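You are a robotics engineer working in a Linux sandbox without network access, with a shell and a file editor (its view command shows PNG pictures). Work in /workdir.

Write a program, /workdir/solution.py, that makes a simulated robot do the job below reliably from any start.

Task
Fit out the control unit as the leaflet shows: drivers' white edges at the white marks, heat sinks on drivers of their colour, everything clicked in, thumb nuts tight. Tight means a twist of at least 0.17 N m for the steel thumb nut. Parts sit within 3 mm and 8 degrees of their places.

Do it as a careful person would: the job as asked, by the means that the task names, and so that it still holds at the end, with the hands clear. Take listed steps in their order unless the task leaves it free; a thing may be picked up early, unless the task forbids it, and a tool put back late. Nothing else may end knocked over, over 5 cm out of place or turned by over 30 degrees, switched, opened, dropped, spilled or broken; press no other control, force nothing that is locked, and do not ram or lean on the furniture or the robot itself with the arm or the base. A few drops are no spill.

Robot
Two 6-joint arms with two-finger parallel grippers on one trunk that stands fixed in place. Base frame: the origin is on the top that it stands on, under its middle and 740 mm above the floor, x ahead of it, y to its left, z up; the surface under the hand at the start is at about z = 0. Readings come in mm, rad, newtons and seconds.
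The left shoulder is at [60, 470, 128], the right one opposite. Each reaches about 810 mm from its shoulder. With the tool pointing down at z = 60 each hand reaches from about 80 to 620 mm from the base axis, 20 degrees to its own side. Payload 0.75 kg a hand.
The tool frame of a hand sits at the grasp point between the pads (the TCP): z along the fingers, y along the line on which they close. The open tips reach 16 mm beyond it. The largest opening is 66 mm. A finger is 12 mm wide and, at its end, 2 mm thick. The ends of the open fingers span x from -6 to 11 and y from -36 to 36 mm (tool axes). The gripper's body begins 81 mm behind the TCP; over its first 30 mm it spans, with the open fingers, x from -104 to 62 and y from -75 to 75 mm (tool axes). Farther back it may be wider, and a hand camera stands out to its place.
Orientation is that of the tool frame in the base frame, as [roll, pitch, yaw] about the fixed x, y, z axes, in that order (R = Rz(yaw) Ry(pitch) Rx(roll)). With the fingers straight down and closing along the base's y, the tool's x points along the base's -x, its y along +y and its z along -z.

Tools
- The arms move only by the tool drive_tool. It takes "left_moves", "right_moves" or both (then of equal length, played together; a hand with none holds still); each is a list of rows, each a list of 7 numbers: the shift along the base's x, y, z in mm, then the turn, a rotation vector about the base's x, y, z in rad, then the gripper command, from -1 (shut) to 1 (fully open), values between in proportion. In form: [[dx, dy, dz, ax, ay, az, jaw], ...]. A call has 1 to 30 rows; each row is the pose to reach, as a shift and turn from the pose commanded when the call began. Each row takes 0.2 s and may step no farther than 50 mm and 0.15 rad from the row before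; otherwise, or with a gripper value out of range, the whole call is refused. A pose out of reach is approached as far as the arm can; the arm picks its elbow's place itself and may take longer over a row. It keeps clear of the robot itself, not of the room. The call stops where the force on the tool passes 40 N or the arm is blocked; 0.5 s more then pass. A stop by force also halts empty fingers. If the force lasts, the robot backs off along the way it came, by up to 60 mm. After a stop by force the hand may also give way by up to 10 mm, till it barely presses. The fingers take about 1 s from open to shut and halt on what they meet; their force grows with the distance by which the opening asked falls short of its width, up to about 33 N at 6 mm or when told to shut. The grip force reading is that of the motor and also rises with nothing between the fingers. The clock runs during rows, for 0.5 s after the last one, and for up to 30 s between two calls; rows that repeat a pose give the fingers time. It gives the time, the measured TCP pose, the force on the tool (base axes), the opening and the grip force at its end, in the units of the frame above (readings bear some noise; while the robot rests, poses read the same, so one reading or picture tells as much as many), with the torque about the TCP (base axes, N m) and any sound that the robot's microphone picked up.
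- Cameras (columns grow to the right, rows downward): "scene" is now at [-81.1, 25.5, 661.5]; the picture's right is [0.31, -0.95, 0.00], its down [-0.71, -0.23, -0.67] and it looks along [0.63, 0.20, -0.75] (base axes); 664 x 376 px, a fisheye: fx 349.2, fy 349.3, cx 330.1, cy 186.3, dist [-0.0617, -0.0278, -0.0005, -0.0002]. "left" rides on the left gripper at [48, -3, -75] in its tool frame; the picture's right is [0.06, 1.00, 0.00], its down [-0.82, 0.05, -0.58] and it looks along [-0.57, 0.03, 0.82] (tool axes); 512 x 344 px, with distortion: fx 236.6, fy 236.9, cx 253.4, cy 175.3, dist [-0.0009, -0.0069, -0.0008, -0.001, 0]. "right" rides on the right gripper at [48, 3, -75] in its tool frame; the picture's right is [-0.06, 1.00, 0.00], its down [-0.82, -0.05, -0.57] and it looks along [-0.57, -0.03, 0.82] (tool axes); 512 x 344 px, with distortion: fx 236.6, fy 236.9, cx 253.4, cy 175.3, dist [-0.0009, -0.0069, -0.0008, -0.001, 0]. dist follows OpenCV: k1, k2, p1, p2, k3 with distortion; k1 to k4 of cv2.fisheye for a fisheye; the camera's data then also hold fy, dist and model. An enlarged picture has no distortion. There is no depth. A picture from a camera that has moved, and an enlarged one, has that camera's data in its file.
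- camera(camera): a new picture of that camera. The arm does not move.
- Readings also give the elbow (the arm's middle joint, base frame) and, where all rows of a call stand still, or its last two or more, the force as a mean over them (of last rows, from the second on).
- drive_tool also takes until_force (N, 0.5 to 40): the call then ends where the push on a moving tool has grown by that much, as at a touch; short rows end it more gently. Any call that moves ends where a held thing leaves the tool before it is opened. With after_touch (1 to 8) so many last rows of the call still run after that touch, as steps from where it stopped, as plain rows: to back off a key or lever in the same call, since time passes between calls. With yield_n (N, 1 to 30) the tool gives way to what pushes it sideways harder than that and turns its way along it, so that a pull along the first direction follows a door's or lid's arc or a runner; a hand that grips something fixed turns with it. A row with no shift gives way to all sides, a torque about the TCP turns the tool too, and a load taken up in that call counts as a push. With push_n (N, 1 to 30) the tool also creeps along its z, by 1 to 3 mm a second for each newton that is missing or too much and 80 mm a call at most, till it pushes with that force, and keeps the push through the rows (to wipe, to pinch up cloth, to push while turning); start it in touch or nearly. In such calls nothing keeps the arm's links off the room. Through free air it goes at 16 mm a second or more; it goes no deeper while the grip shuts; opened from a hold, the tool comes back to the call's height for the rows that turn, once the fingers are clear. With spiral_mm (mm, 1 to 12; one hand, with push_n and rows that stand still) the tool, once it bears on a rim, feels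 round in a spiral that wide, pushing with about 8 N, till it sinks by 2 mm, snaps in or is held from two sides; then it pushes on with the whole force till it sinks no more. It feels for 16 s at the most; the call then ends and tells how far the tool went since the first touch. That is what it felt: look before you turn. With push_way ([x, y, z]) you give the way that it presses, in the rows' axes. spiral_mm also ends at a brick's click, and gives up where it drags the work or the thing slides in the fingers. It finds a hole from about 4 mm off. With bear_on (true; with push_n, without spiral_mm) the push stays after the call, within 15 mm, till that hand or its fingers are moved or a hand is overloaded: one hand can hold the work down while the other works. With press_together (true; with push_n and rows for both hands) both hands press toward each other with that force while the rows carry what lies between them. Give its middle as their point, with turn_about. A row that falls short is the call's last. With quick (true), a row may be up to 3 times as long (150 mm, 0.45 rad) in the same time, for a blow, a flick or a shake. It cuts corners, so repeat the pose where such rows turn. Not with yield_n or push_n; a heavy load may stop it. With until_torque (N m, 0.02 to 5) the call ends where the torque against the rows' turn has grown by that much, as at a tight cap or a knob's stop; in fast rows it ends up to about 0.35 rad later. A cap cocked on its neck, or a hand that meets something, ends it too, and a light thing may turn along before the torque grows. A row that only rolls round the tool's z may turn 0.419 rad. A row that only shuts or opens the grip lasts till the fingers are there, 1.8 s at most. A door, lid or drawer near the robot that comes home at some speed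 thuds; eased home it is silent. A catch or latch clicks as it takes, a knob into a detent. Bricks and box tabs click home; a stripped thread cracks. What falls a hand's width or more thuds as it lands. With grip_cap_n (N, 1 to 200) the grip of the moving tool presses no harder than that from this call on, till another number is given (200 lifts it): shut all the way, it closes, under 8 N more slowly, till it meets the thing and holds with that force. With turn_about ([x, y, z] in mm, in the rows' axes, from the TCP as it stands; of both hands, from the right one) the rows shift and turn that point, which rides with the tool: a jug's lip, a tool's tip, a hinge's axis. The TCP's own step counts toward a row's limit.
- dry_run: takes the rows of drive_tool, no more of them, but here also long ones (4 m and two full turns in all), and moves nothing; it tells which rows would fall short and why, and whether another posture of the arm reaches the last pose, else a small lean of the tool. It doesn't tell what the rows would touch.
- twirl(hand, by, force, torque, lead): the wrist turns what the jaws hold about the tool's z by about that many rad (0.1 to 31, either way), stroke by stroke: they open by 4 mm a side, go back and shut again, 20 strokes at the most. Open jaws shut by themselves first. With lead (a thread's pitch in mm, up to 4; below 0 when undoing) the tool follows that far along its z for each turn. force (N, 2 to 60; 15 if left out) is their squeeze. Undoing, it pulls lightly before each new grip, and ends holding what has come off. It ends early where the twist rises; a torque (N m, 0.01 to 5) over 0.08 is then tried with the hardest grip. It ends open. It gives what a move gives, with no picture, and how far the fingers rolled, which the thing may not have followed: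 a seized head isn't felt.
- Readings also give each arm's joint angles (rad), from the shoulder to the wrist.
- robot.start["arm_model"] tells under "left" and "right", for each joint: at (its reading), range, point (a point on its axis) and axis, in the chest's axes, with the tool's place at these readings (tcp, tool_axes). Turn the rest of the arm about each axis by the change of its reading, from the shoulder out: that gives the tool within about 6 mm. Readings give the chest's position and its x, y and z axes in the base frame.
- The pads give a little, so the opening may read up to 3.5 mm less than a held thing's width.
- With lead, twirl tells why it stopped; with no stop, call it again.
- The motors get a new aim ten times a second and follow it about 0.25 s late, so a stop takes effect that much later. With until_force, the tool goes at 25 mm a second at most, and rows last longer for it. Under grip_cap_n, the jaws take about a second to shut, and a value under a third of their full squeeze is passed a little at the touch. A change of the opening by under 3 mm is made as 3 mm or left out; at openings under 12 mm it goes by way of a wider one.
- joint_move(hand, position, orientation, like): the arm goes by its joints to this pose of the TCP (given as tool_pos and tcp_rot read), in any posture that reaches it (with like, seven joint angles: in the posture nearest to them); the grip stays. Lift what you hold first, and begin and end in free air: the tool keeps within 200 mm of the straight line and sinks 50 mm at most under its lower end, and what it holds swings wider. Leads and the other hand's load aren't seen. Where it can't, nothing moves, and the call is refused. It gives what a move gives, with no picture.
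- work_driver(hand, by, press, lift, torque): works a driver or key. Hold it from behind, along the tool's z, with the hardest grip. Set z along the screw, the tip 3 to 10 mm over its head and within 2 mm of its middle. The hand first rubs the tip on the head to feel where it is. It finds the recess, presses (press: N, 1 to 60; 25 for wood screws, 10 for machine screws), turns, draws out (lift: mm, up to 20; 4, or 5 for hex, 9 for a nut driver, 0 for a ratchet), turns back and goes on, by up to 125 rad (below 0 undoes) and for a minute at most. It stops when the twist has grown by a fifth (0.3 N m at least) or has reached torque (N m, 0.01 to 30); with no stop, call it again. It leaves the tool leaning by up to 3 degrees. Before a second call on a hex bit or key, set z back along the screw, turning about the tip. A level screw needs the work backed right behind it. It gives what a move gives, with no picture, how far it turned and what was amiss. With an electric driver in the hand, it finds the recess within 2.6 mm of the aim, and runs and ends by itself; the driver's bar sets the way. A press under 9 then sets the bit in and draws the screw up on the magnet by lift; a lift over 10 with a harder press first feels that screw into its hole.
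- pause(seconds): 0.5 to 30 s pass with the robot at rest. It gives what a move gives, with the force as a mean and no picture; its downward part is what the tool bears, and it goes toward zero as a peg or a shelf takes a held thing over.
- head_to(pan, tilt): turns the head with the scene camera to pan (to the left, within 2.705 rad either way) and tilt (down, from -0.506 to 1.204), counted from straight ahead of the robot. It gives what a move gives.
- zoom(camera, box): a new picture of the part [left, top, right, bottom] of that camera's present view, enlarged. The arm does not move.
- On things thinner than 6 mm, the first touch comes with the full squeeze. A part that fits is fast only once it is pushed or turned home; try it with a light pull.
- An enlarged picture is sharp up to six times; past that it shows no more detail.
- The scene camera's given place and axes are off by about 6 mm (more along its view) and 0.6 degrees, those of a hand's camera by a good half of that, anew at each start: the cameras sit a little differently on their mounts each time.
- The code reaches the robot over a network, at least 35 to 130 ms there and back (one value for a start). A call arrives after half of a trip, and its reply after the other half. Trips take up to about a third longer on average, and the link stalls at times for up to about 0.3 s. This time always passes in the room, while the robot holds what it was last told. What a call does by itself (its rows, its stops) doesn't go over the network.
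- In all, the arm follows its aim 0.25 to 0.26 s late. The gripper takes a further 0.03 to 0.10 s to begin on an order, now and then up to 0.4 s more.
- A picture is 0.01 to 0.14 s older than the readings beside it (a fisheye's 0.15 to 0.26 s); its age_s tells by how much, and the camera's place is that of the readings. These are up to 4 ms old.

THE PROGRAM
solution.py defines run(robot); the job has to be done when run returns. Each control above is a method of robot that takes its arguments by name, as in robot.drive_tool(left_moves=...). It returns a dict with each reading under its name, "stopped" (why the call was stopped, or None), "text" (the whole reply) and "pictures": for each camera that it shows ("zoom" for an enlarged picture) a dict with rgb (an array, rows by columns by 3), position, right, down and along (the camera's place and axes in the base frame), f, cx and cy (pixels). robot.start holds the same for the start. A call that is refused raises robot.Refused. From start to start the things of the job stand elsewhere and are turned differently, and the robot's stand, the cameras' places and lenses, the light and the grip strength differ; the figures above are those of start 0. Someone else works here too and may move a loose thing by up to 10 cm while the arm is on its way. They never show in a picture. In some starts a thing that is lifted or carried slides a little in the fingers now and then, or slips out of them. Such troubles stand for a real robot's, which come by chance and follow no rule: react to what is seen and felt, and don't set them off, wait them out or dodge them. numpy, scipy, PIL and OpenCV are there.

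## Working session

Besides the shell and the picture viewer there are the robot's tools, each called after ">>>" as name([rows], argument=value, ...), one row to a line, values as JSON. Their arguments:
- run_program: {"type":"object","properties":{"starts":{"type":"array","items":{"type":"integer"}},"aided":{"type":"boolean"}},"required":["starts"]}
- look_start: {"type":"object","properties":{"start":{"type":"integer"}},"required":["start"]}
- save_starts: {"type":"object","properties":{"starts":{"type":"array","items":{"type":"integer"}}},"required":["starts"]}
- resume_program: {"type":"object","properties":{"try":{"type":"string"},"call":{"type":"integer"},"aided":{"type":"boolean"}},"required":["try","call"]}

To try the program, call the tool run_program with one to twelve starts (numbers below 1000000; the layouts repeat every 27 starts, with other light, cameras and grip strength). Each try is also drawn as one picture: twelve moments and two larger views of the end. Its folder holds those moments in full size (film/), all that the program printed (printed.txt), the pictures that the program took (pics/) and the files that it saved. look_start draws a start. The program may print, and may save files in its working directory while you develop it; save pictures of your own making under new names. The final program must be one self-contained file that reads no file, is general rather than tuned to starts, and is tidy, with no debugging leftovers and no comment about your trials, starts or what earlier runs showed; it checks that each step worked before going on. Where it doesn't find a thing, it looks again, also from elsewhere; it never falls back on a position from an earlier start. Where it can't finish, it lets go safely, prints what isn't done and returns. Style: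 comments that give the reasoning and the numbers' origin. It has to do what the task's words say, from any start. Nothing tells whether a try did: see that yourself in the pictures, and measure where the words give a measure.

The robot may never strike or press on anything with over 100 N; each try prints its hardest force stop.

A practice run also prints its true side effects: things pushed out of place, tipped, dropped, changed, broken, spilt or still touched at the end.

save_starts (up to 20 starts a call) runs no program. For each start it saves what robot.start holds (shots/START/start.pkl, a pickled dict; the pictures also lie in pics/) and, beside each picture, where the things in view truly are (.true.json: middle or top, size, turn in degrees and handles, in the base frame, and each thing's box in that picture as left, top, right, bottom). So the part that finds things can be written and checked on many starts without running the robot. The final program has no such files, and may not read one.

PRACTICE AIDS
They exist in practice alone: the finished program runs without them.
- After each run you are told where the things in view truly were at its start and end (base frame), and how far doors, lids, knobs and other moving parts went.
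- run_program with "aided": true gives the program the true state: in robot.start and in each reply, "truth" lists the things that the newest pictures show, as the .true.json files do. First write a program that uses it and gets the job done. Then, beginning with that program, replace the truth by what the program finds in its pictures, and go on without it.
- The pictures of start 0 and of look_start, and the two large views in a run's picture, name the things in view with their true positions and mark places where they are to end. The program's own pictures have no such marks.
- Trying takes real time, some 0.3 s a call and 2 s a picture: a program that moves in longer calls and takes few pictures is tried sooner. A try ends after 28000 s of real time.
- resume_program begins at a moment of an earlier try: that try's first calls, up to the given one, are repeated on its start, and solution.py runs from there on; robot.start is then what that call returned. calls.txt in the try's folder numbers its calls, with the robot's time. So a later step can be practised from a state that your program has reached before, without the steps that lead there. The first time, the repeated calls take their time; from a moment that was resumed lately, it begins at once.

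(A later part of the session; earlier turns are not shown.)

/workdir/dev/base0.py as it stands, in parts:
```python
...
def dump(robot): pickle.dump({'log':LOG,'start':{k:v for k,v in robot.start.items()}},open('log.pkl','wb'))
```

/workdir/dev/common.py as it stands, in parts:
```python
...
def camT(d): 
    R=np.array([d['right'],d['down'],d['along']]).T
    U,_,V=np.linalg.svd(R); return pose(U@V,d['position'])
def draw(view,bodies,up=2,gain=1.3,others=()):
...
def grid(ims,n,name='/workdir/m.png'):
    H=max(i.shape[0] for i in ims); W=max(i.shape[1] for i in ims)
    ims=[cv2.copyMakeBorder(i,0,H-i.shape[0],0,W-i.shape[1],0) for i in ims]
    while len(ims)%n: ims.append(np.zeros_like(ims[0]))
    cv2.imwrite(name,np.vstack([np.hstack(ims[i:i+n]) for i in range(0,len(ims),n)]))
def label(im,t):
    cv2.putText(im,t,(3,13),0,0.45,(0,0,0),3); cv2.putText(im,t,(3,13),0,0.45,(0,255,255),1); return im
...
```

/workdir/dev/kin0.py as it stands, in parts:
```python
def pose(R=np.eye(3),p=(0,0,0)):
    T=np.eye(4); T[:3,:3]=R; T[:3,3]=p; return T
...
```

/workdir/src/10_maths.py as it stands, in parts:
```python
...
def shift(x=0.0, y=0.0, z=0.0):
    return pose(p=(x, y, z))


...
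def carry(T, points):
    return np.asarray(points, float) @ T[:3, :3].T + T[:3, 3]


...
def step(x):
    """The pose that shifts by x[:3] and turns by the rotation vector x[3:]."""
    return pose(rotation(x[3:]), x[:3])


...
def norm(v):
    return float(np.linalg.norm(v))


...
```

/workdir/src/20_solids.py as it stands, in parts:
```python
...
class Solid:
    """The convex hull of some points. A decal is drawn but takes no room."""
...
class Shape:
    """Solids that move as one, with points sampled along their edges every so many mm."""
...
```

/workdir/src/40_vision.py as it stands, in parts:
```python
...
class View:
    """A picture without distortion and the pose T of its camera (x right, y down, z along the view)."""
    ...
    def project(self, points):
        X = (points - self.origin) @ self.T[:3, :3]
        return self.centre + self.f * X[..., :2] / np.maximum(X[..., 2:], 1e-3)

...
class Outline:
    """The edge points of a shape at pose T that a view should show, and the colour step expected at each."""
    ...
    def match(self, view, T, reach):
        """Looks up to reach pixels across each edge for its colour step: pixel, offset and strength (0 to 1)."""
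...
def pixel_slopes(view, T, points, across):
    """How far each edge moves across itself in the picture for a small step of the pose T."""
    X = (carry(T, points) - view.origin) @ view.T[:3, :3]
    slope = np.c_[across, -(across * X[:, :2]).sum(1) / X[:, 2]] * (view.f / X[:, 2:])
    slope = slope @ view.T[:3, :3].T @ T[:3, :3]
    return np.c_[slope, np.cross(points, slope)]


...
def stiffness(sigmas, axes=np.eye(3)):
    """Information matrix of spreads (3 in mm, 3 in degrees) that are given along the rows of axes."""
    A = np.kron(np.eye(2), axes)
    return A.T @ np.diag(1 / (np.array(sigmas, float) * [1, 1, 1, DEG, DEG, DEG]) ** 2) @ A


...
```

View /workdir/start0/pics/000_scene.png

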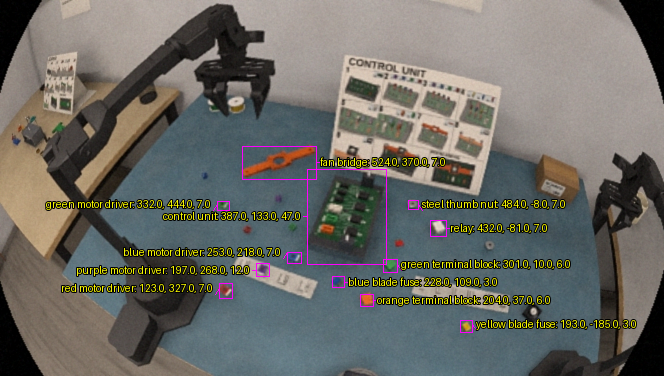

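View /workdir/m.png

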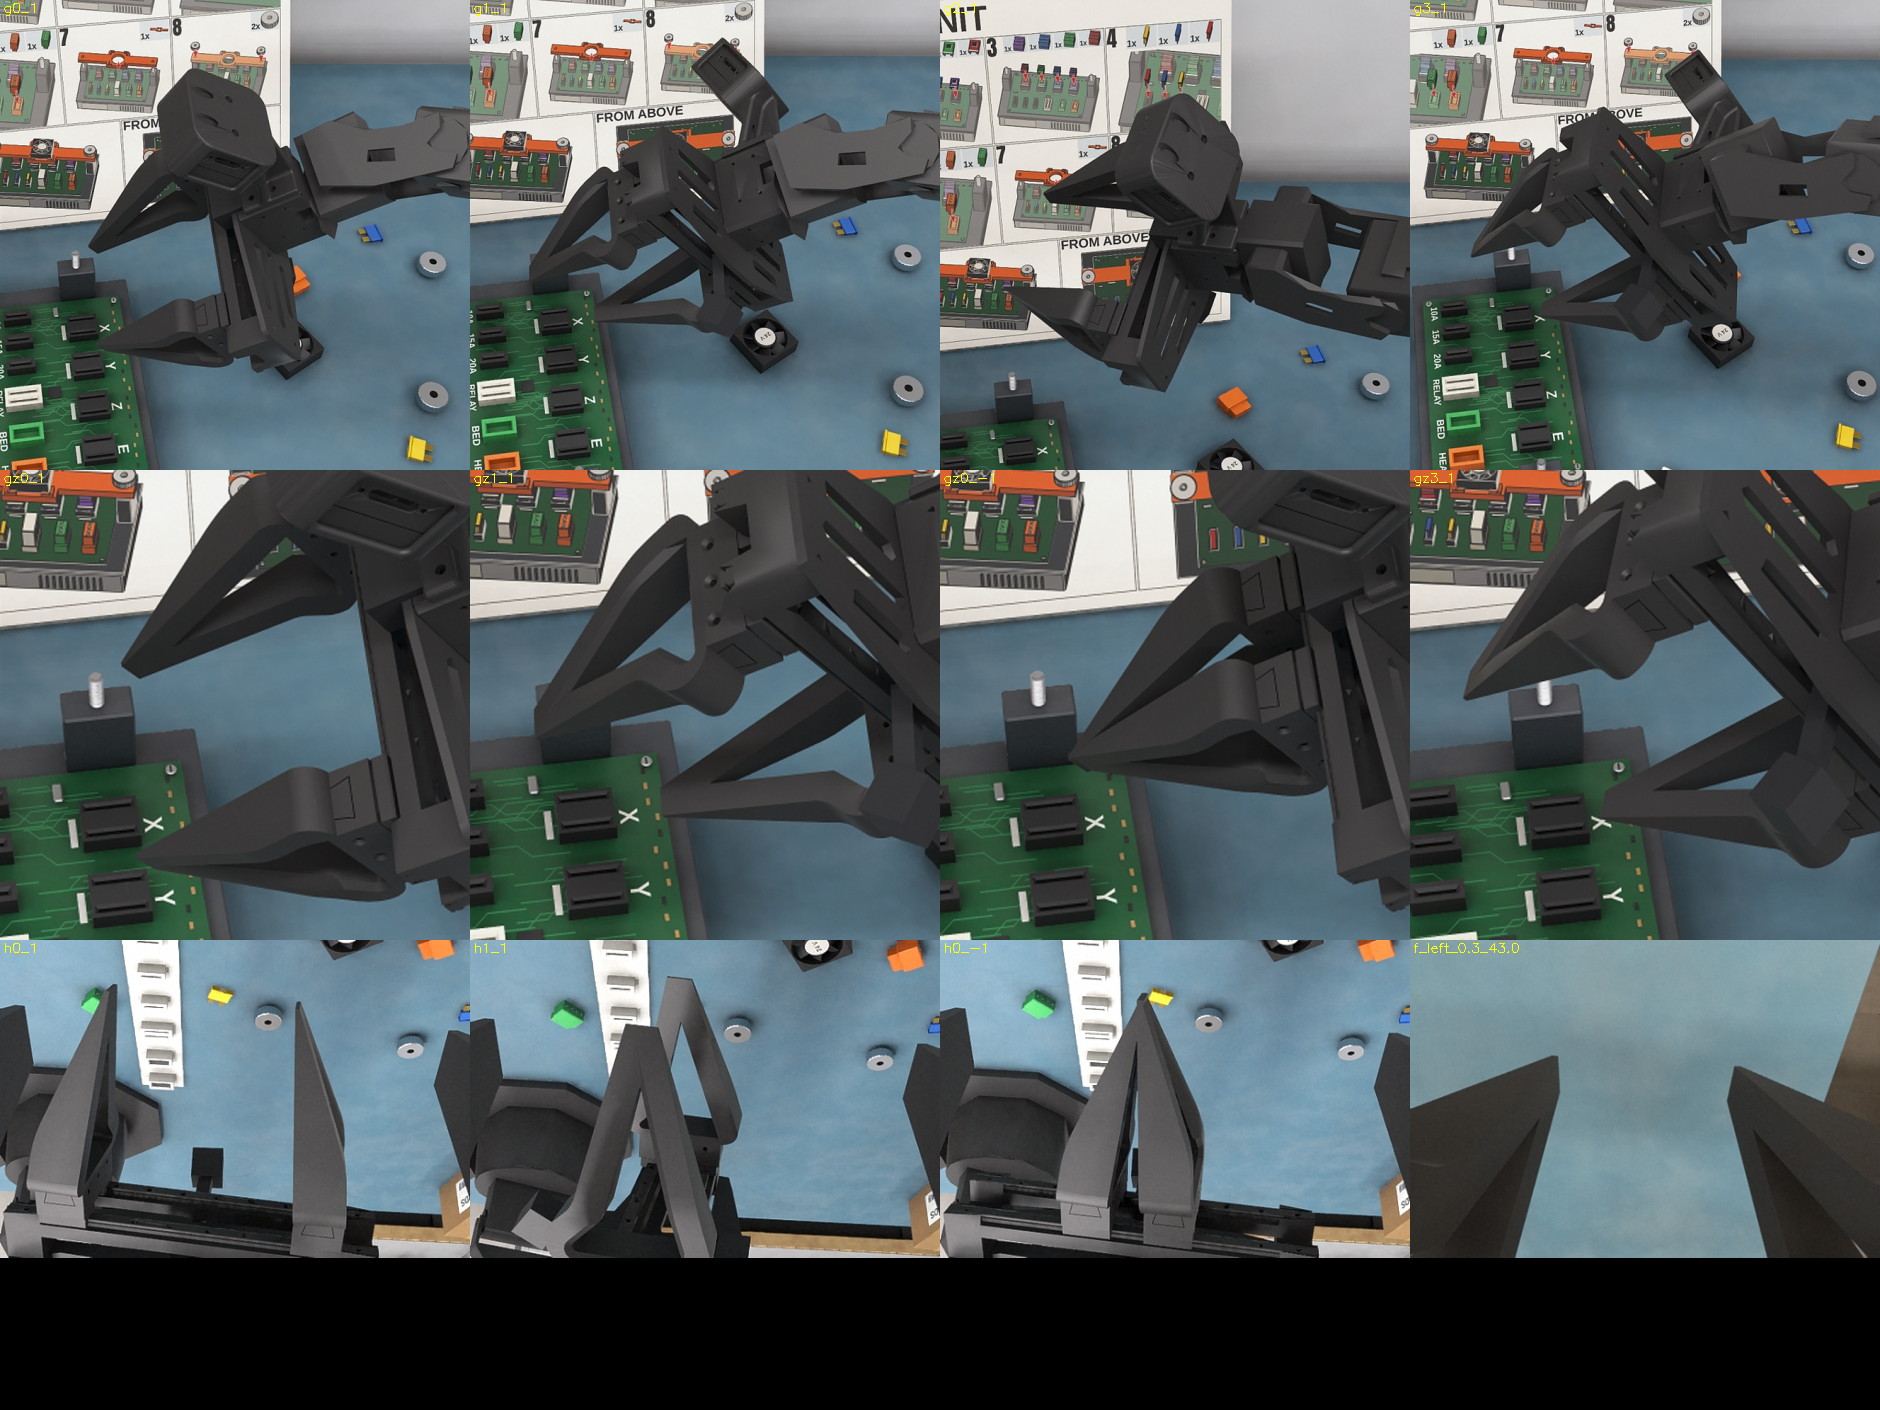

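```bash
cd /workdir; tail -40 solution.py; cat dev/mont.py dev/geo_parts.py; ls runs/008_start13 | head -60
```

```text
    R=down(yaw,tilt); ang=np.radians(35)+np.arctan((row-175)/236.6)
    d=np.array([-np.sin(ang),0,np.cos(ang)])
    return np.array(P)-R@(CAM[a.side]+d*dist),R
LIM=np.array([[-3.05,3.05],[-1.81,1.22],[.035,3.1],[-3.05,3.05],[-1.83,2.19],[-3.05,3.05]])
def qnow(a): return q6(a.side,a.last[a.side+'_joint angles'])
def jgo(a,q1,hold=1):
    q0=ik(a.side,pose(a.cR,a.cp),qnow(a))
    if abs(q0[5]-qnow(a)[5])>3: q0[5]=qnow(a)[5]
    n=1
    while True:
        Ts=[fk(a.side,q0+(q1-q0)*k/n) for k in range(n+1)]
        if all(np.linalg.norm(A[:3,3]-B[:3,3])<45 and np.linalg.norm(Rot.from_matrix(A[:3,:3]@B[:3,:3].T).as_rotvec())<.14 for A,B in zip(Ts,Ts[1:])): break
        n+=1
    Ts=Ts[1:]+[Ts[-1]]*hold
    for i in range(0,len(Ts),20):
        rows=[[*map(float,T[:3,3]-a.cp),*map(float,Rot.from_matrix(T[:3,:3]@a.cR.T).as_rotvec()),a.jaw] for T in Ts[i:i+20]]
        a.last=a.r.drive_tool(**{a.side+'_moves':rows}); T=Ts[i:i+20][-1]; a.cp,a.cR=T[:3,3].copy(),T[:3,:3].copy()
        if a.last['stopped']: print('STOP',a.last['stopped'])
def run(robot):
    L=A(robot,'left'); Rr=A(robot,'right'); q0=np.array([0,0,1.5,0,1.5,0])
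    def to(a,p,R,hold=3):
        q=ik(a.side,pose(R,p),q0)
        if q is None or (q<LIM[:,0]).any() or (q>LIM[:,1]).any(): print('no',q); return False
        jgo(a,q,hold); return True
    to(L,(250,450,300),down(0)); to(Rr,(250,-450,300),down(0))
    robot.head_to(pan=0.0,tilt=0.9)
    C=np.array([230,0,230.])
    # right hand level, pointing +y; left camera looks down on it
    RL=rx(-.5)@down(-np.pi/2)
    to(L,C+[0,110,90],RL)
    for k,roll in enumerate((0,np.pi/2,-np.pi/2+.0,2.9)):
        R=rx(1.0)@down(np.pi/2)@rz(roll)
        if not to(Rr,C+[0,0,0],R): continue
        for j in ((1,-1) if k<2 else (1,)):
            Rr.rel((0,0,0),jaw=j,hold=6)
            L.last=Rr.last
            zoom_at(Rr,f'g{k}_{j}',Rr.p-Rr.R[:,2]*70,150,'scene'); zoom_at(Rr,f'gz{k}_{j}',Rr.p-Rr.R[:,2]*20,70,'scene')
            d=zoom_at(Rr,f'h{k}_{j}',Rr.p-Rr.R[:,2]*20,75,'left')
        Rr.jaw=1
    dump(robot)
import sys,cv2,numpy as np
out=sys.argv[1]; n=int(sys.argv[2]); sz=int(sys.argv[3]); ims=[]
for f in sys.argv[4:]:
    im=cv2.imread(f)
    if im is None: continue
    s=sz/max(im.shape[:2]); im=cv2.resize(im,None,fx=s,fy=s,interpolation=cv2.INTER_AREA if s<1 else cv2.INTER_CUBIC)
    cv2.putText(im,f.split('/')[-1][:-4],(3,12),0,0.45,(0,255,255),1); ims.append(im)
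H=max(i.shape[0] for i in ims); W=max(i.shape[1] for i in ims)
ims=[cv2.copyMakeBorder(i,0,H-i.shape[0],0,W-i.shape[1],0) for i in ims]
while len(ims)%n: ims.append(ims[0]*0)
cv2.imwrite(out,np.vstack([np.hstack(ims[i:i+n]) for i in range(0,len(ims),n)]))
exec(open('dev/common.py').read())
log={d['name']:d for d in pickle.load(open('runs/005_start0/log.pkl','rb'))['log']}
def mk(fn):
    def build(p,raw=False):
        S=fn(type('o',(),p)); return S if raw else Shape(S,0.4)
    return build
def drv(g):
    S=[box(18,g.l,(g.h,g.p),'green',g.b),box(g.ww,(g.w0,g.w1),(g.wz0,g.wz1),'white'),box(g.c,about(g.cy,g.cl),(g.p-.5,g.cz),'black',.4)]
    for s in(-1,1):
        S.append(box(about(s*g.hx,g.hw),g.hl,(0,g.h),'green',g.b))
        for k in range(8): S.append(box(about(s*g.px,g.pw),about((k-3.5)*g.pp,g.pw),(g.pz,0),'brass'))
    return S
def snk(g): return [box(14,g.d,(0,g.h),'red',g.b)]+[box(g.l,about(k*g.y,g.t),(g.h-1,g.H),'red',g.b) for k in(-1,0,1)]
def fus(g): return [box(g.t,g.w,(0,g.h),'yellow',g.b),box(g.ct,19,(g.c0,g.c1),'yellow',g.cb)]+[box(g.bt,about(s*g.by,g.bw),(g.bz,0),'brass') for s in(-1,1)]
def rel(g): return [box(g.t,28,(0,g.h),'white',g.b)]+[box(about(s*g.px,g.pt),about((k-1.5)*g.pp,g.pw),(g.pz,0),'brass') for s in(-1,1) for k in range(4)]
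def ter(g): return [box(g.t,22,(0,g.h),'orange',g.b),box(g.tt,g.tw,(g.tz,1),'orange',g.tb)]
def nut(g): return [disc(0,0,g.D,(g.h,13),'steel',24),disc(0,0,g.d,(0,g.h),'steel'),disc(0,0,g.o,(12.9,13.02),'hole',decal=True)]
def fan(g): return [box(40,g.w,(0,g.h),'black'),disc(0,0,g.d,(g.h-1,g.h2),'white',24)]
def brg(g):
    S=[box(212,g.w,(0,g.h),'orange',g.b),box(50,g.pw,(0,g.ph),'orange',g.b),disc(0,0,g.D,(g.ph-1,g.ph+.02),'mat',decal=True)]
    for a in(-1,1):
        S.append(disc(a*95,0,g.o,(g.h-1,g.h+.02),'hole',decal=True))
        for b in(-1,1):
            S+=[box((a*g.l0,a*g.l1),(b*g.m0,b*g.m1),(g.ph-1,g.lh),'orange'),box((a*g.n0,a*g.n1),(b*g.k0,b*g.k1),(g.ph-1,g.lh),'orange')]
    return S
lie=lambda yaw,x,y,t,c: shift(x,y,t/2)@pose(rz(yaw*DEG)@ry(np.pi/2))@shift(0,0,-c)
D={'drv':(drv,dict(l=24,h=4,p=5.6,b=.3,ww=18.2,w0=-12.4,w1=-8.8,wz0=4,wz1=5.8,c=9,cl=9,cy=1.5,cz=7.2,hx=6.5,hw=4.6,hl=23,px=6.5,pw=.9,pp=2.54,pz=-6),lambda y:flat(332,444,y*DEG,6)),
 'snk':(snk,dict(d=14,h=3.5,b=.25,l=14,y=5.7,t=2.6,H=13),lambda y:flat(286,350,y*DEG)),
 'fus':(fus,dict(t=4.4,w=18,h=10.5,b=.5,ct=5.2,c0=10.4,c1=12.3,cb=.4,bt=.8,by=4.6,bw=5,bz=-6.5),lambda y:lie(y,193,-185,5,3)),
 'rel':(rel,dict(t=14,h=24,b=.8,px=3,pt=.6,pp=5.5,pw=2.5,pz=-6),lambda y:lie(y,432,-81,14,9)),
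 'ter':(ter,dict(t=12,h=15,b=.8,tt=8,tw=19,tz=-8,tb=.6),lambda y:lie(y,204,37,12,3.5)),
 'nut':(nut,dict(D=23.5,h=4,d=15,o=6.3),lambda y:flat(395,-222,0)),
 'fan':(fan,dict(w=40,h=15,d=16,h2=15.1),lambda y:flat(254,-354,y*DEG)),
 'brg':(brg,dict(w=26,h=8,b=.4,pw=50,ph=8,D=30,o=7,l0=12,l1=23,m0=20.5,m1=23.5,n0=20.5,n1=23.5,k0=12,k1=20,lh=13),lambda y:flat(524,370,y*DEG))}
Y=dict(drv=[-4],snk=[-97,-7],fus=[131,41,221,311],rel=[127,37,217,307],ter=[-145,-55,35,125],nut=[0],fan=[-35],brg=[135])
ims=[]
for nm in sys.argv[1:]:
    fn,P,T0=D[nm]; build=mk(fn); sh=build(P); views=[];Ts=[]
    for k in range(3):
        d=log[f'{nm}{k}']; v=View(d,camT(d)); best=None
        for y in Y[nm]:
            T=T0(y)
            # the arm's error: try the picture's places, with the depth from the readings
            dep=(carry(T,sh.middle)-v.origin)@v.T[:3,2]
            c=[]
            for px in range(60,470,32):
                for py in range(30,330,32):
                    r=v.rays(np.array([[px,py]],float))[0]; X=v.origin+r*dep/(r@v.T[:3,2])
                    c.append(shift(*(X-carry(T,sh.middle)))@T)
            o=Outline(v,sh,c[len(c)//2],most=150)
            sc=[o.match(v,t,16)[2].mean() for t in c]
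            for i in np.argsort(sc)[-8:]:
                f=fit(v,sh,c[i],stiffness([10,10,10,4,4,4]),4,most=300); f=fit(v,sh,f.T,stiffness([10,10,10,4,4,4]),1.5,most=300)
                if f.count>60 and (best is None or f.score>best.score): best=f
        views.append(v); Ts.append(best.T)
        if nm=='brg':
            for e in ('_0','_1'):
                d=log[f'{nm}{k}{e}']; v=View(d,camT(d)); views.append(v); Ts.append(fit(v,sh,best.T,stiffness([2,2,2,1,1,1]),2).T)
    print(nm,end=' '); P,Ts=refine_dims(build,P,list(P),views,Ts,rounds=7,reach=(12,9,7,5,4,3,2.5),sig=.7)
    sh=build(P); sel=range(3) if nm!='brg' else (0,1,3)
    ims+=[draw(views[i],[(sh,Ts[i])],up=1,gain=1.1) for i in sel]
grid(ims,3)
calls.txt
film
film.png
g0_-1.png
g0_1.png
g1_-1.png
g1_1.png
g2_1.png
g3_1.png
gz0_-1.png
gz0_1.png
gz1_-1.png
gz1_1.png
gz2_1.png
gz3_1.png
h0_-1.png
h0_1.png
h1_-1.png
h1_1.png
h2_1.png
h3_1.png
log.pkl
pics
printed.txt
solution.py
```

```bash
cd /workdir; rm -f m.png; python3 dev/mont.py m.png 2 900 runs/008_start13/h0_1.png runs/008_start13/h1_1.png runs/008_start13/h2_1.png runs/008_start13/h1_-1.png; python3 - <<'E'
import pickle
for r in ('007_start11','007_start13'):
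    L=pickle.load(open(f'/workdir/runs/{r}/log.pkl','rb'))['log']
    print([ (d['name'],d['rgb'].shape[:2],round(d['f'])) for d in L if d['name'].startswith('f')])
E
```

```text
[('f_left_1_66.0', (346, 512), 472), ('f_left_0.3_43.0', (346, 512), 472), ('f_left_-0.2_26.0', (346, 512), 472), ('f_left_-0.6_13.0', (346, 512), 472), ('f_left_-1_0.0', (346, 512), 472), ('f_left_-0.6_13.0', (346, 512), 472), ('fw_left', (344, 512), 237), ('f_right_1_66.0', (346, 512), 472), ('f_right_0.3_43.0', (346, 512), 472), ('f_right_-0.2_26.0', (346, 512), 472), ('f_right_-0.6_13.0', (346, 512), 472), ('f_right_-1_0.0', (346, 512), 472), ('f_right_-0.6_13.0', (346, 512), 472), ('fw_right', (344, 512), 237)]
[('f_left_1_66.1', (346, 512), 472), ('f_left_0.3_42.9', (346, 512), 472), ('f_left_-0.2_25.8', (346, 512), 472), ('f_left_-0.6_12.9', (346, 512), 472), ('f_left_-1_0.0', (346, 512), 472), ('f_left_-0.6_12.9', (346, 512), 472), ('fw_left', (344, 512), 237), ('f_right_1_66.1', (346, 512), 472), ('f_right_0.3_42.9', (346, 512), 472), ('f_right_-0.2_25.8', (346, 512), 472), ('f_right_-0.6_12.9', (346, 512), 472), ('f_right_-1_0.0', (346, 512), 472), ('f_right_-0.6_12.9', (346, 512), 472), ('fw_right', (344, 512), 237)]
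```

View /workdir/m.png

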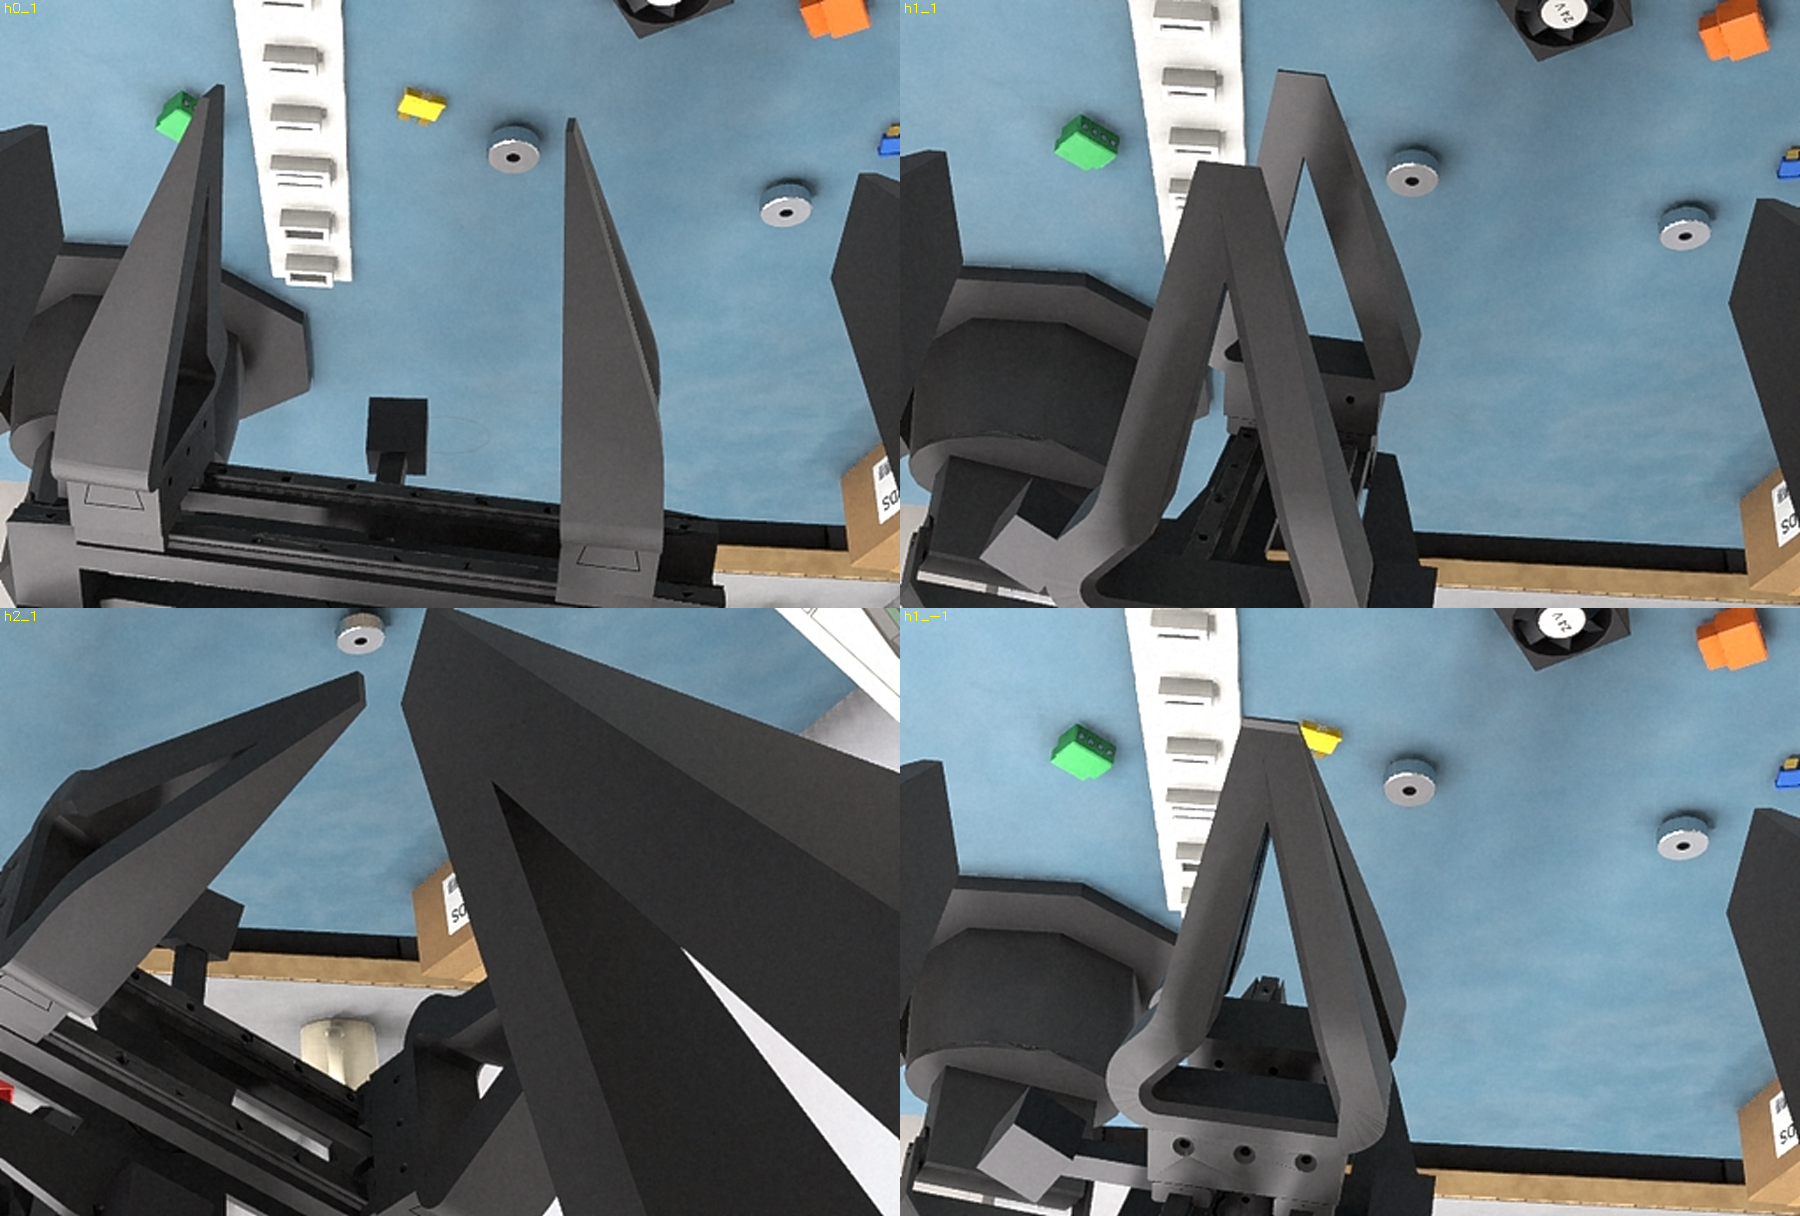

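```bash
cd /workdir; cat > dev/geo_finger.py <<'E'
exec(open('dev/common.py').read())
L8={d['name']:d for d in pickle.load(open('runs/008_start13/log.pkl','rb'))['log']}
def fingers(g,w):
    S=[]
    for s in(-1,1):
        def P(x,z):
            k=(16-z)/(16-g['zb'])
            return [(x,s*(w/2+g['y0']+k*g['yi']),z),(x,s*(w/2+g['y0']+g['t0']+k*(g['tb']-g['t0'])),z)]
        zb=g['zb']
        S.append(Solid(P(g['xa']-.5,16)+P(g['x1'],16)+P(g['X1'],zb)+P(g['W1'],zb)+P(g['xa'],g['za']),'finger'))
        S.append(Solid(P(g['xa']+.5,16)+P(g['x0'],16)+P(g['X0'],zb)+P(g['W0'],zb)+P(g['xa'],g['za']),'finger'))
    return S
G=dict(zb=-40,y0=0,yi=1.5,t0=2,tb=17,xa=3,za=-5,x0=-4,x1=8,X0=-18,X1=26,W0=-8,W1=16)
if __name__=='__main__':
    ims=[]
    for n in ('h0_1','h1_1','h1_-1','h0_-1','gz1_1','gz0_1'):
        d=L8[n]; v=View(d,camT(d)); T=pose(d['tR'],d['tp'])
        sh=Shape(fingers(G,d['w']),.7)
        im=draw(v,[(sh,T)],up=1,gain=1.8)
        for p,c in (((20,0,0),(0,0,255)),((0,20,0),(0,255,0))):
            a,b=v.project(carry(T,[(0,0,0),p])).astype(int); cv2.line(im,tuple(a.tolist()),tuple(b.tolist()),c,1)
        ims.append(label(im,n))
    grid(ims,3)
E
rm -f m.png; python3 dev/geo_finger.py
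```

```text
(no output)
```

View /workdir/m.png

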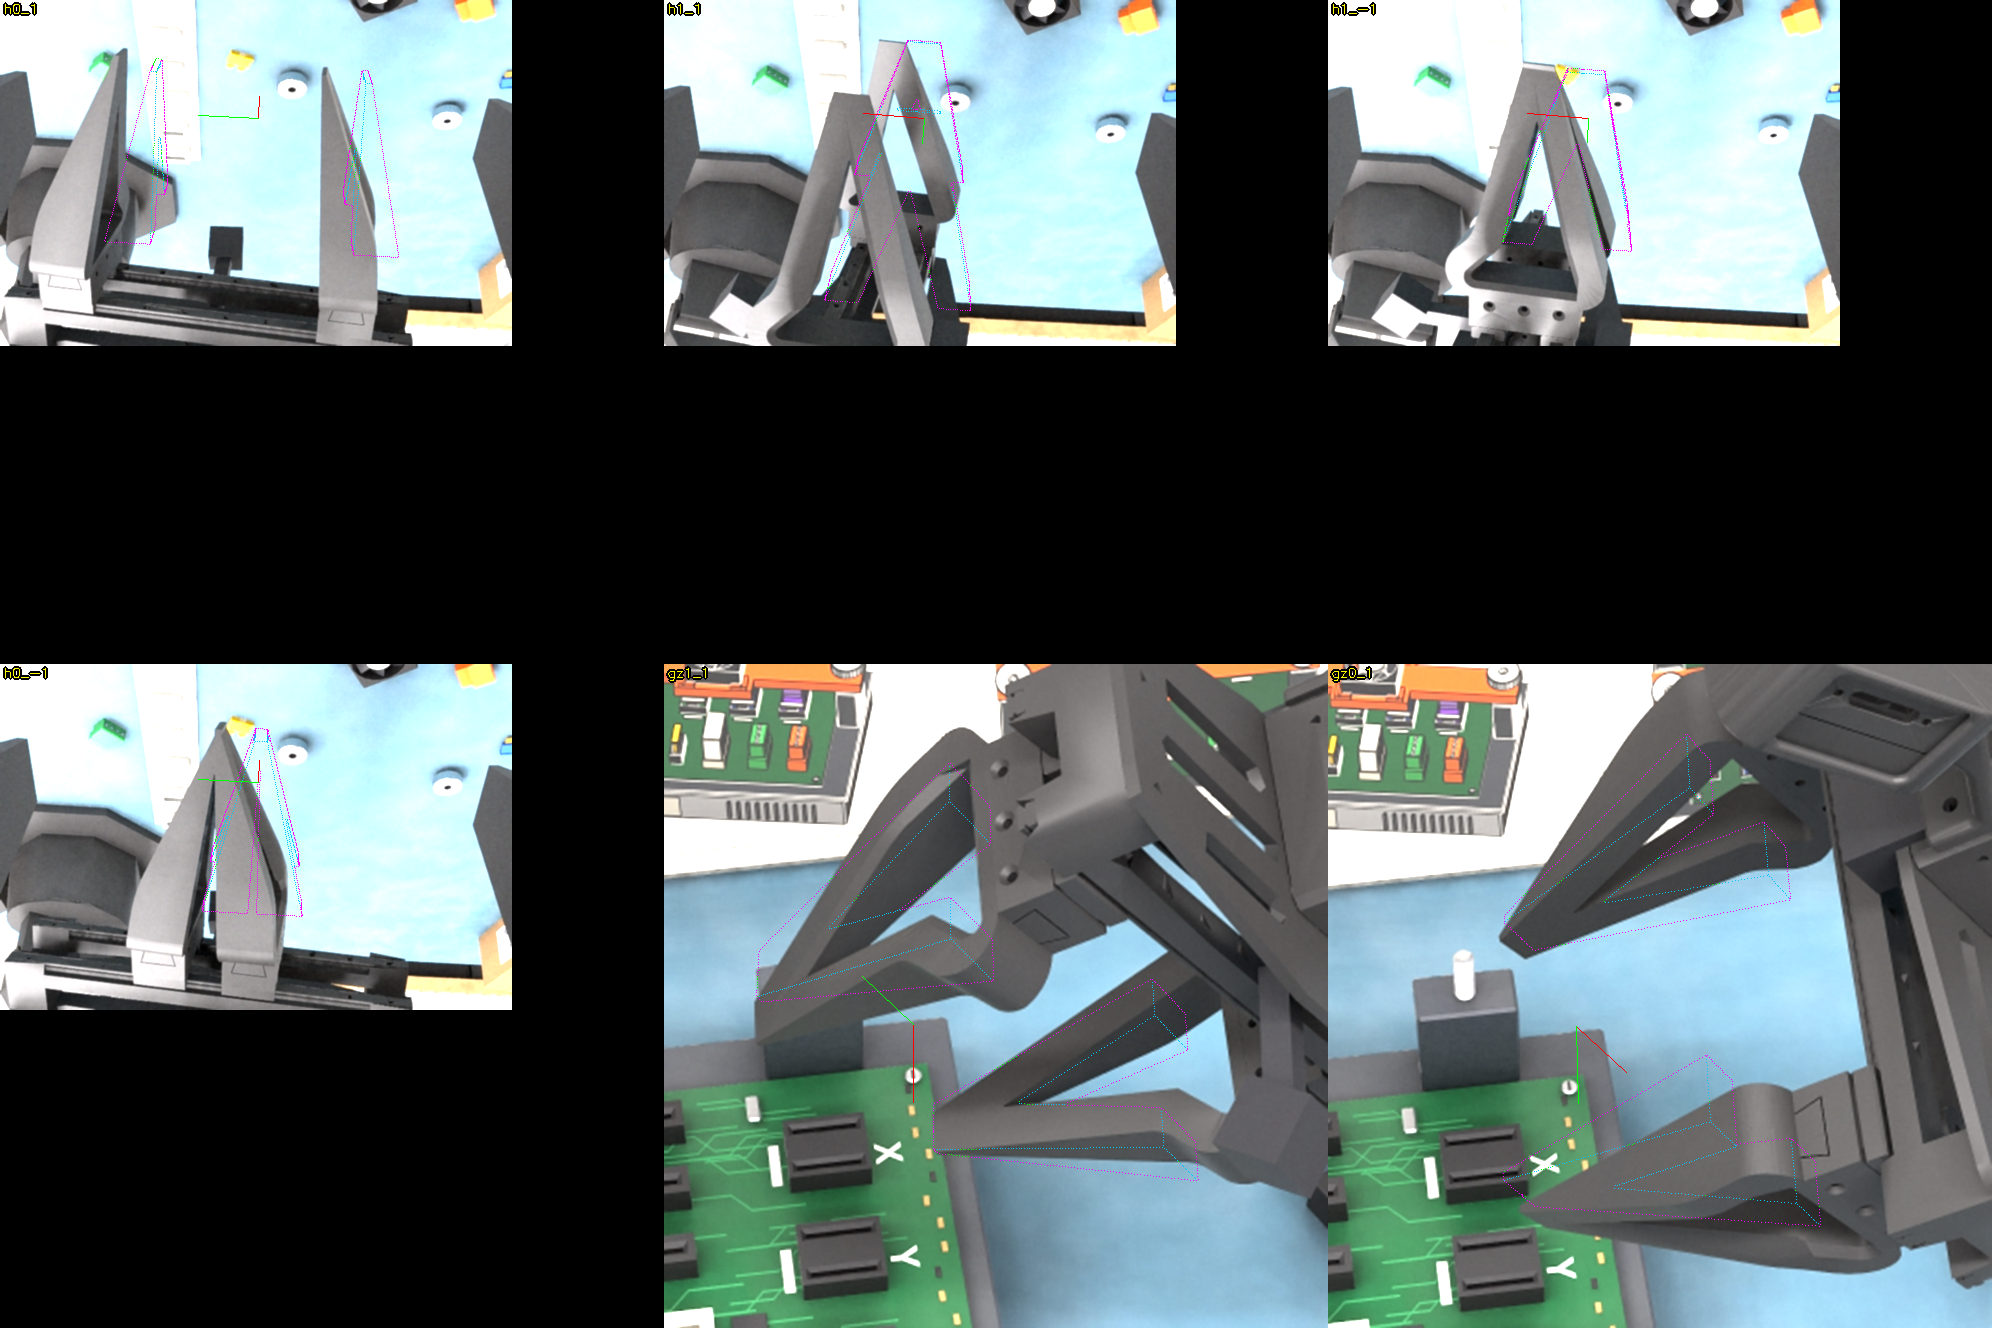

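```bash
cd /workdir; cat >> dev/common.py <<'E'
def thin(sh,keep):
    for a in('edge_at','edge_way','face_a','face_b','edge_id','edge_sharp'): setattr(sh,a,getattr(sh,a)[keep])
    return sh
def refine2(solids,P,free,obs,Ts,reach=(6,4,3,2.5),sig=2.0,cut=None,spacing=.5,posereg=None,T0=None):
    """obs: (view, arg, pose number[, others]); solids(P,arg) -> list of solids"""
    P=dict(P); P0=dict(P); Ts=list(Ts); nf=len(free); n=nf+6*len(Ts)
    for rc in reach:
        A=[];b=[];w=[];cache={}
        for ob in obs:
            v,arg,i=ob[:3]; oth=ob[3] if len(ob)>3 else ()
            if arg not in cache:
                sh=Shape(solids(P,arg),spacing)
                if cut: thin(sh,cut(sh.edge_at))
                ds=[]
                for k in free:
                    Q=dict(P); Q[k]+=0.01; ds.append([(a.points-c.points)/0.01 for a,c in zip(solids(Q,arg),sh.solids)])
                cache[arg]=sh,ds
            sh,dsh=cache[arg]; T=Ts[i]
            o=Outline(v,sh,T,oth,3000,blind=oth)
            if len(o.points)<10: continue
            at,off,st=o.match(v,T,rc)
            J=pixel_slopes(v,T,o.points,o.across); M=np.zeros((len(at),n)); M[:,nf+6*i:nf+6*i+6]=J
            ids=sh.edge_id[o.index]
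            Pa=np.array([sh.solids[k].points[a] for k,a,_ in ids]); Pb=np.array([sh.solids[k].points[c] for k,_,c in ids])
            t=(np.linalg.norm(o.points-Pa,axis=1)/np.linalg.norm(Pb-Pa,axis=1))[:,None]
            for j,D in enumerate(dsh):
                d=np.array([D[k][a] for k,a,_ in ids])*(1-t)+t*np.array([D[k][c] for k,_,c in ids])
                M[:,j]=(J[:,:3]*d).sum(1)
            A.append(M); b.append(off); w.append(st*np.where(o.crease,.3,1))
        A=np.vstack(A); b=np.concatenate(b); w=np.concatenate(w); x=np.zeros(n)
        pr=np.tile([.01,.01,.01,10,10,10],len(Ts)) if posereg is None else np.concatenate(posereg)
        reg=np.r_[np.full(nf,1/sig**2),pr]
        r0=np.r_[[P0[k]-P[k] for k in free],np.zeros(6*len(Ts)) if T0 is None else np.concatenate([gap(a,c) for a,c in zip(Ts,T0)])]
        for it in range(8):
            s=max(0.5,rc/(2+it)); ww=w/(1+((b-A@x)/s)**2)**2
            H=A.T@(A*ww[:,None])+np.diag(reg); x=np.linalg.solve(H,A.T@(ww*b)+reg*r0)
        for j,k in enumerate(free): P[k]+=x[j]
        Ts=[T@step(x[nf+6*i:nf+6*i+6]) for i,T in enumerate(Ts)]
    sd=np.sqrt(np.diag(np.linalg.inv(H)))[:nf]
    print('rms',np.sqrt((ww*(b-A@x)**2).sum()/ww.sum()).round(3),'inl',(ww.sum()/w.sum()).round(2),' '.join(f'{k}={P[k]:.2f}({s:.2f})' for k,s in zip(free,sd)))
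    return P,Ts
E
cat > dev/geo_finger2.py <<'E'
__name__='x'; exec(open('dev/geo_finger.py').read())
G.update(zb=-34,tb=14.5,X0=-15,X1=24,W0=-6,W1=14,xa=3)
cut=lambda p:p[:,2]>-31
obs=[];Ts=[];T0=[];reg=[]
def start(v,w,T):
    sh=Shape(fingers(G,w),.7); thin(sh,cut(sh.edge_at)); best=None
    for dx in(-12,-6,0,6,12):
        for dy in(-12,-6,0,6,12):
            t=shift(*(v.T[:3,:3]@[dx,dy,0]))@T
            f=fit(v,sh,t,stiffness([5,5,5,2,2,2]),4,most=200); f=fit(v,sh,f.T,stiffness([5,5,5,2,2,2]),2,most=200)
            if best is None or f.score>best.score: best=f
    return best.T
for grp in (('h0_1','h0_-1'),('h1_1','h1_-1'),('h2_1',),('h3_1',),('gz1_1','gz1_-1'),('gz0_1','gz0_-1'),('gz3_1',),('gz2_1',)):
    for k,n in enumerate(grp):
        d=L8[n]; v=View(d,camT(d)); T=pose(d['tR'],d['tp'])
        if k==0: Ts.append(start(v,d['w'],T)); T0.append(T); reg.append([.01,.01,.01,300,300,300])
        obs.append((v,d['w'],len(Ts)-1))
n1=len(obs)
for r in ('007_start11','007_start13'):
    L=pickle.load(open(f'runs/{r}/log.pkl','rb'))['log']
    for side in('left','right'):
        ds=[d for d in L if d['name'].startswith('f_'+side)][:5]
        for k,d in enumerate(ds):
            T=pose(d['tR'],d['tp']); v=View(d,inv(T)@camT(d))
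            if k==1: Ts.append(start(v,d['w'],EYE)); T0.append(EYE); reg.append([.3,.3,.3,3e4,3e4,3e4])
        for d in ds: obs.append((View(d,inv(pose(d['tR'],d['tp']))@camT(d)),d['w'],len(Ts)-1))
free=[k for k in G if k!='zb']
P,Ts=refine2(fingers,G,free,obs,Ts,reach=(12,9,7,5,4,3,2.5,2.5),cut=cut,posereg=reg,T0=T0,spacing=.7)
for a,b in zip(T0,Ts): print(gap(a,b)/[1,1,1,DEG,DEG,DEG])
ims=[]
for v,w,i in obs[:n1:2]+obs[n1+1::3][:6]:
    sh=Shape(fingers(P,w),.7); thin(sh,cut(sh.edge_at)); ims.append(draw(v,[(sh,Ts[i])],up=1,gain=1.8)[:400,:512])
grid(ims,3); pickle.dump((P,Ts),open('dev/finger.pkl','wb'))
E
rm -f m.png; time python3 dev/geo_finger2.py
```

```text
rms 0.227 inl 0.47 y0=-0.04(0.02) yi=4.91(0.04) t0=1.62(0.07) tb=21.08(0.09) xa=2.81(0.58) za=-2.07(0.18) x0=-1.00(0.58) x1=8.98(0.58) X0=-18.63(0.58) X1=19.75(0.58) W0=-9.08(0.59) W1=8.93(0.58)
[-2.102 13.999  0.569 -0.229 -3.457 -5.396]
[14.897 -3.756 14.972  0.571 -1.833  0.516]
[ 23.782   0.012 -17.901   0.296  -0.733  -1.029]
[ 6.698 -6.931 -3.128  1.598  2.052 -0.192]
[ 3.782  4.514 -2.551 -0.997  2.085 -2.846]
[ 11.534  -3.654 -10.173  -2.204  -4.732   1.087]
[-17.568 -13.474  19.67    2.924  -2.6    -5.513]
[11.528  0.875  5.621 -1.962 -7.766  3.943]
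[-6.815  2.911  7.668  0.512 -0.089  0.079]
[-2.34   3.832  2.523 -0.318  0.02  -0.218]
[-2.655 -0.265  2.46   0.075 -0.044  0.19 ]
[-0.166  1.793 -1.287 -0.313  0.246 -0.187]
real	0m20.048s
user	0m21.157s
sys	0m0.252s
```

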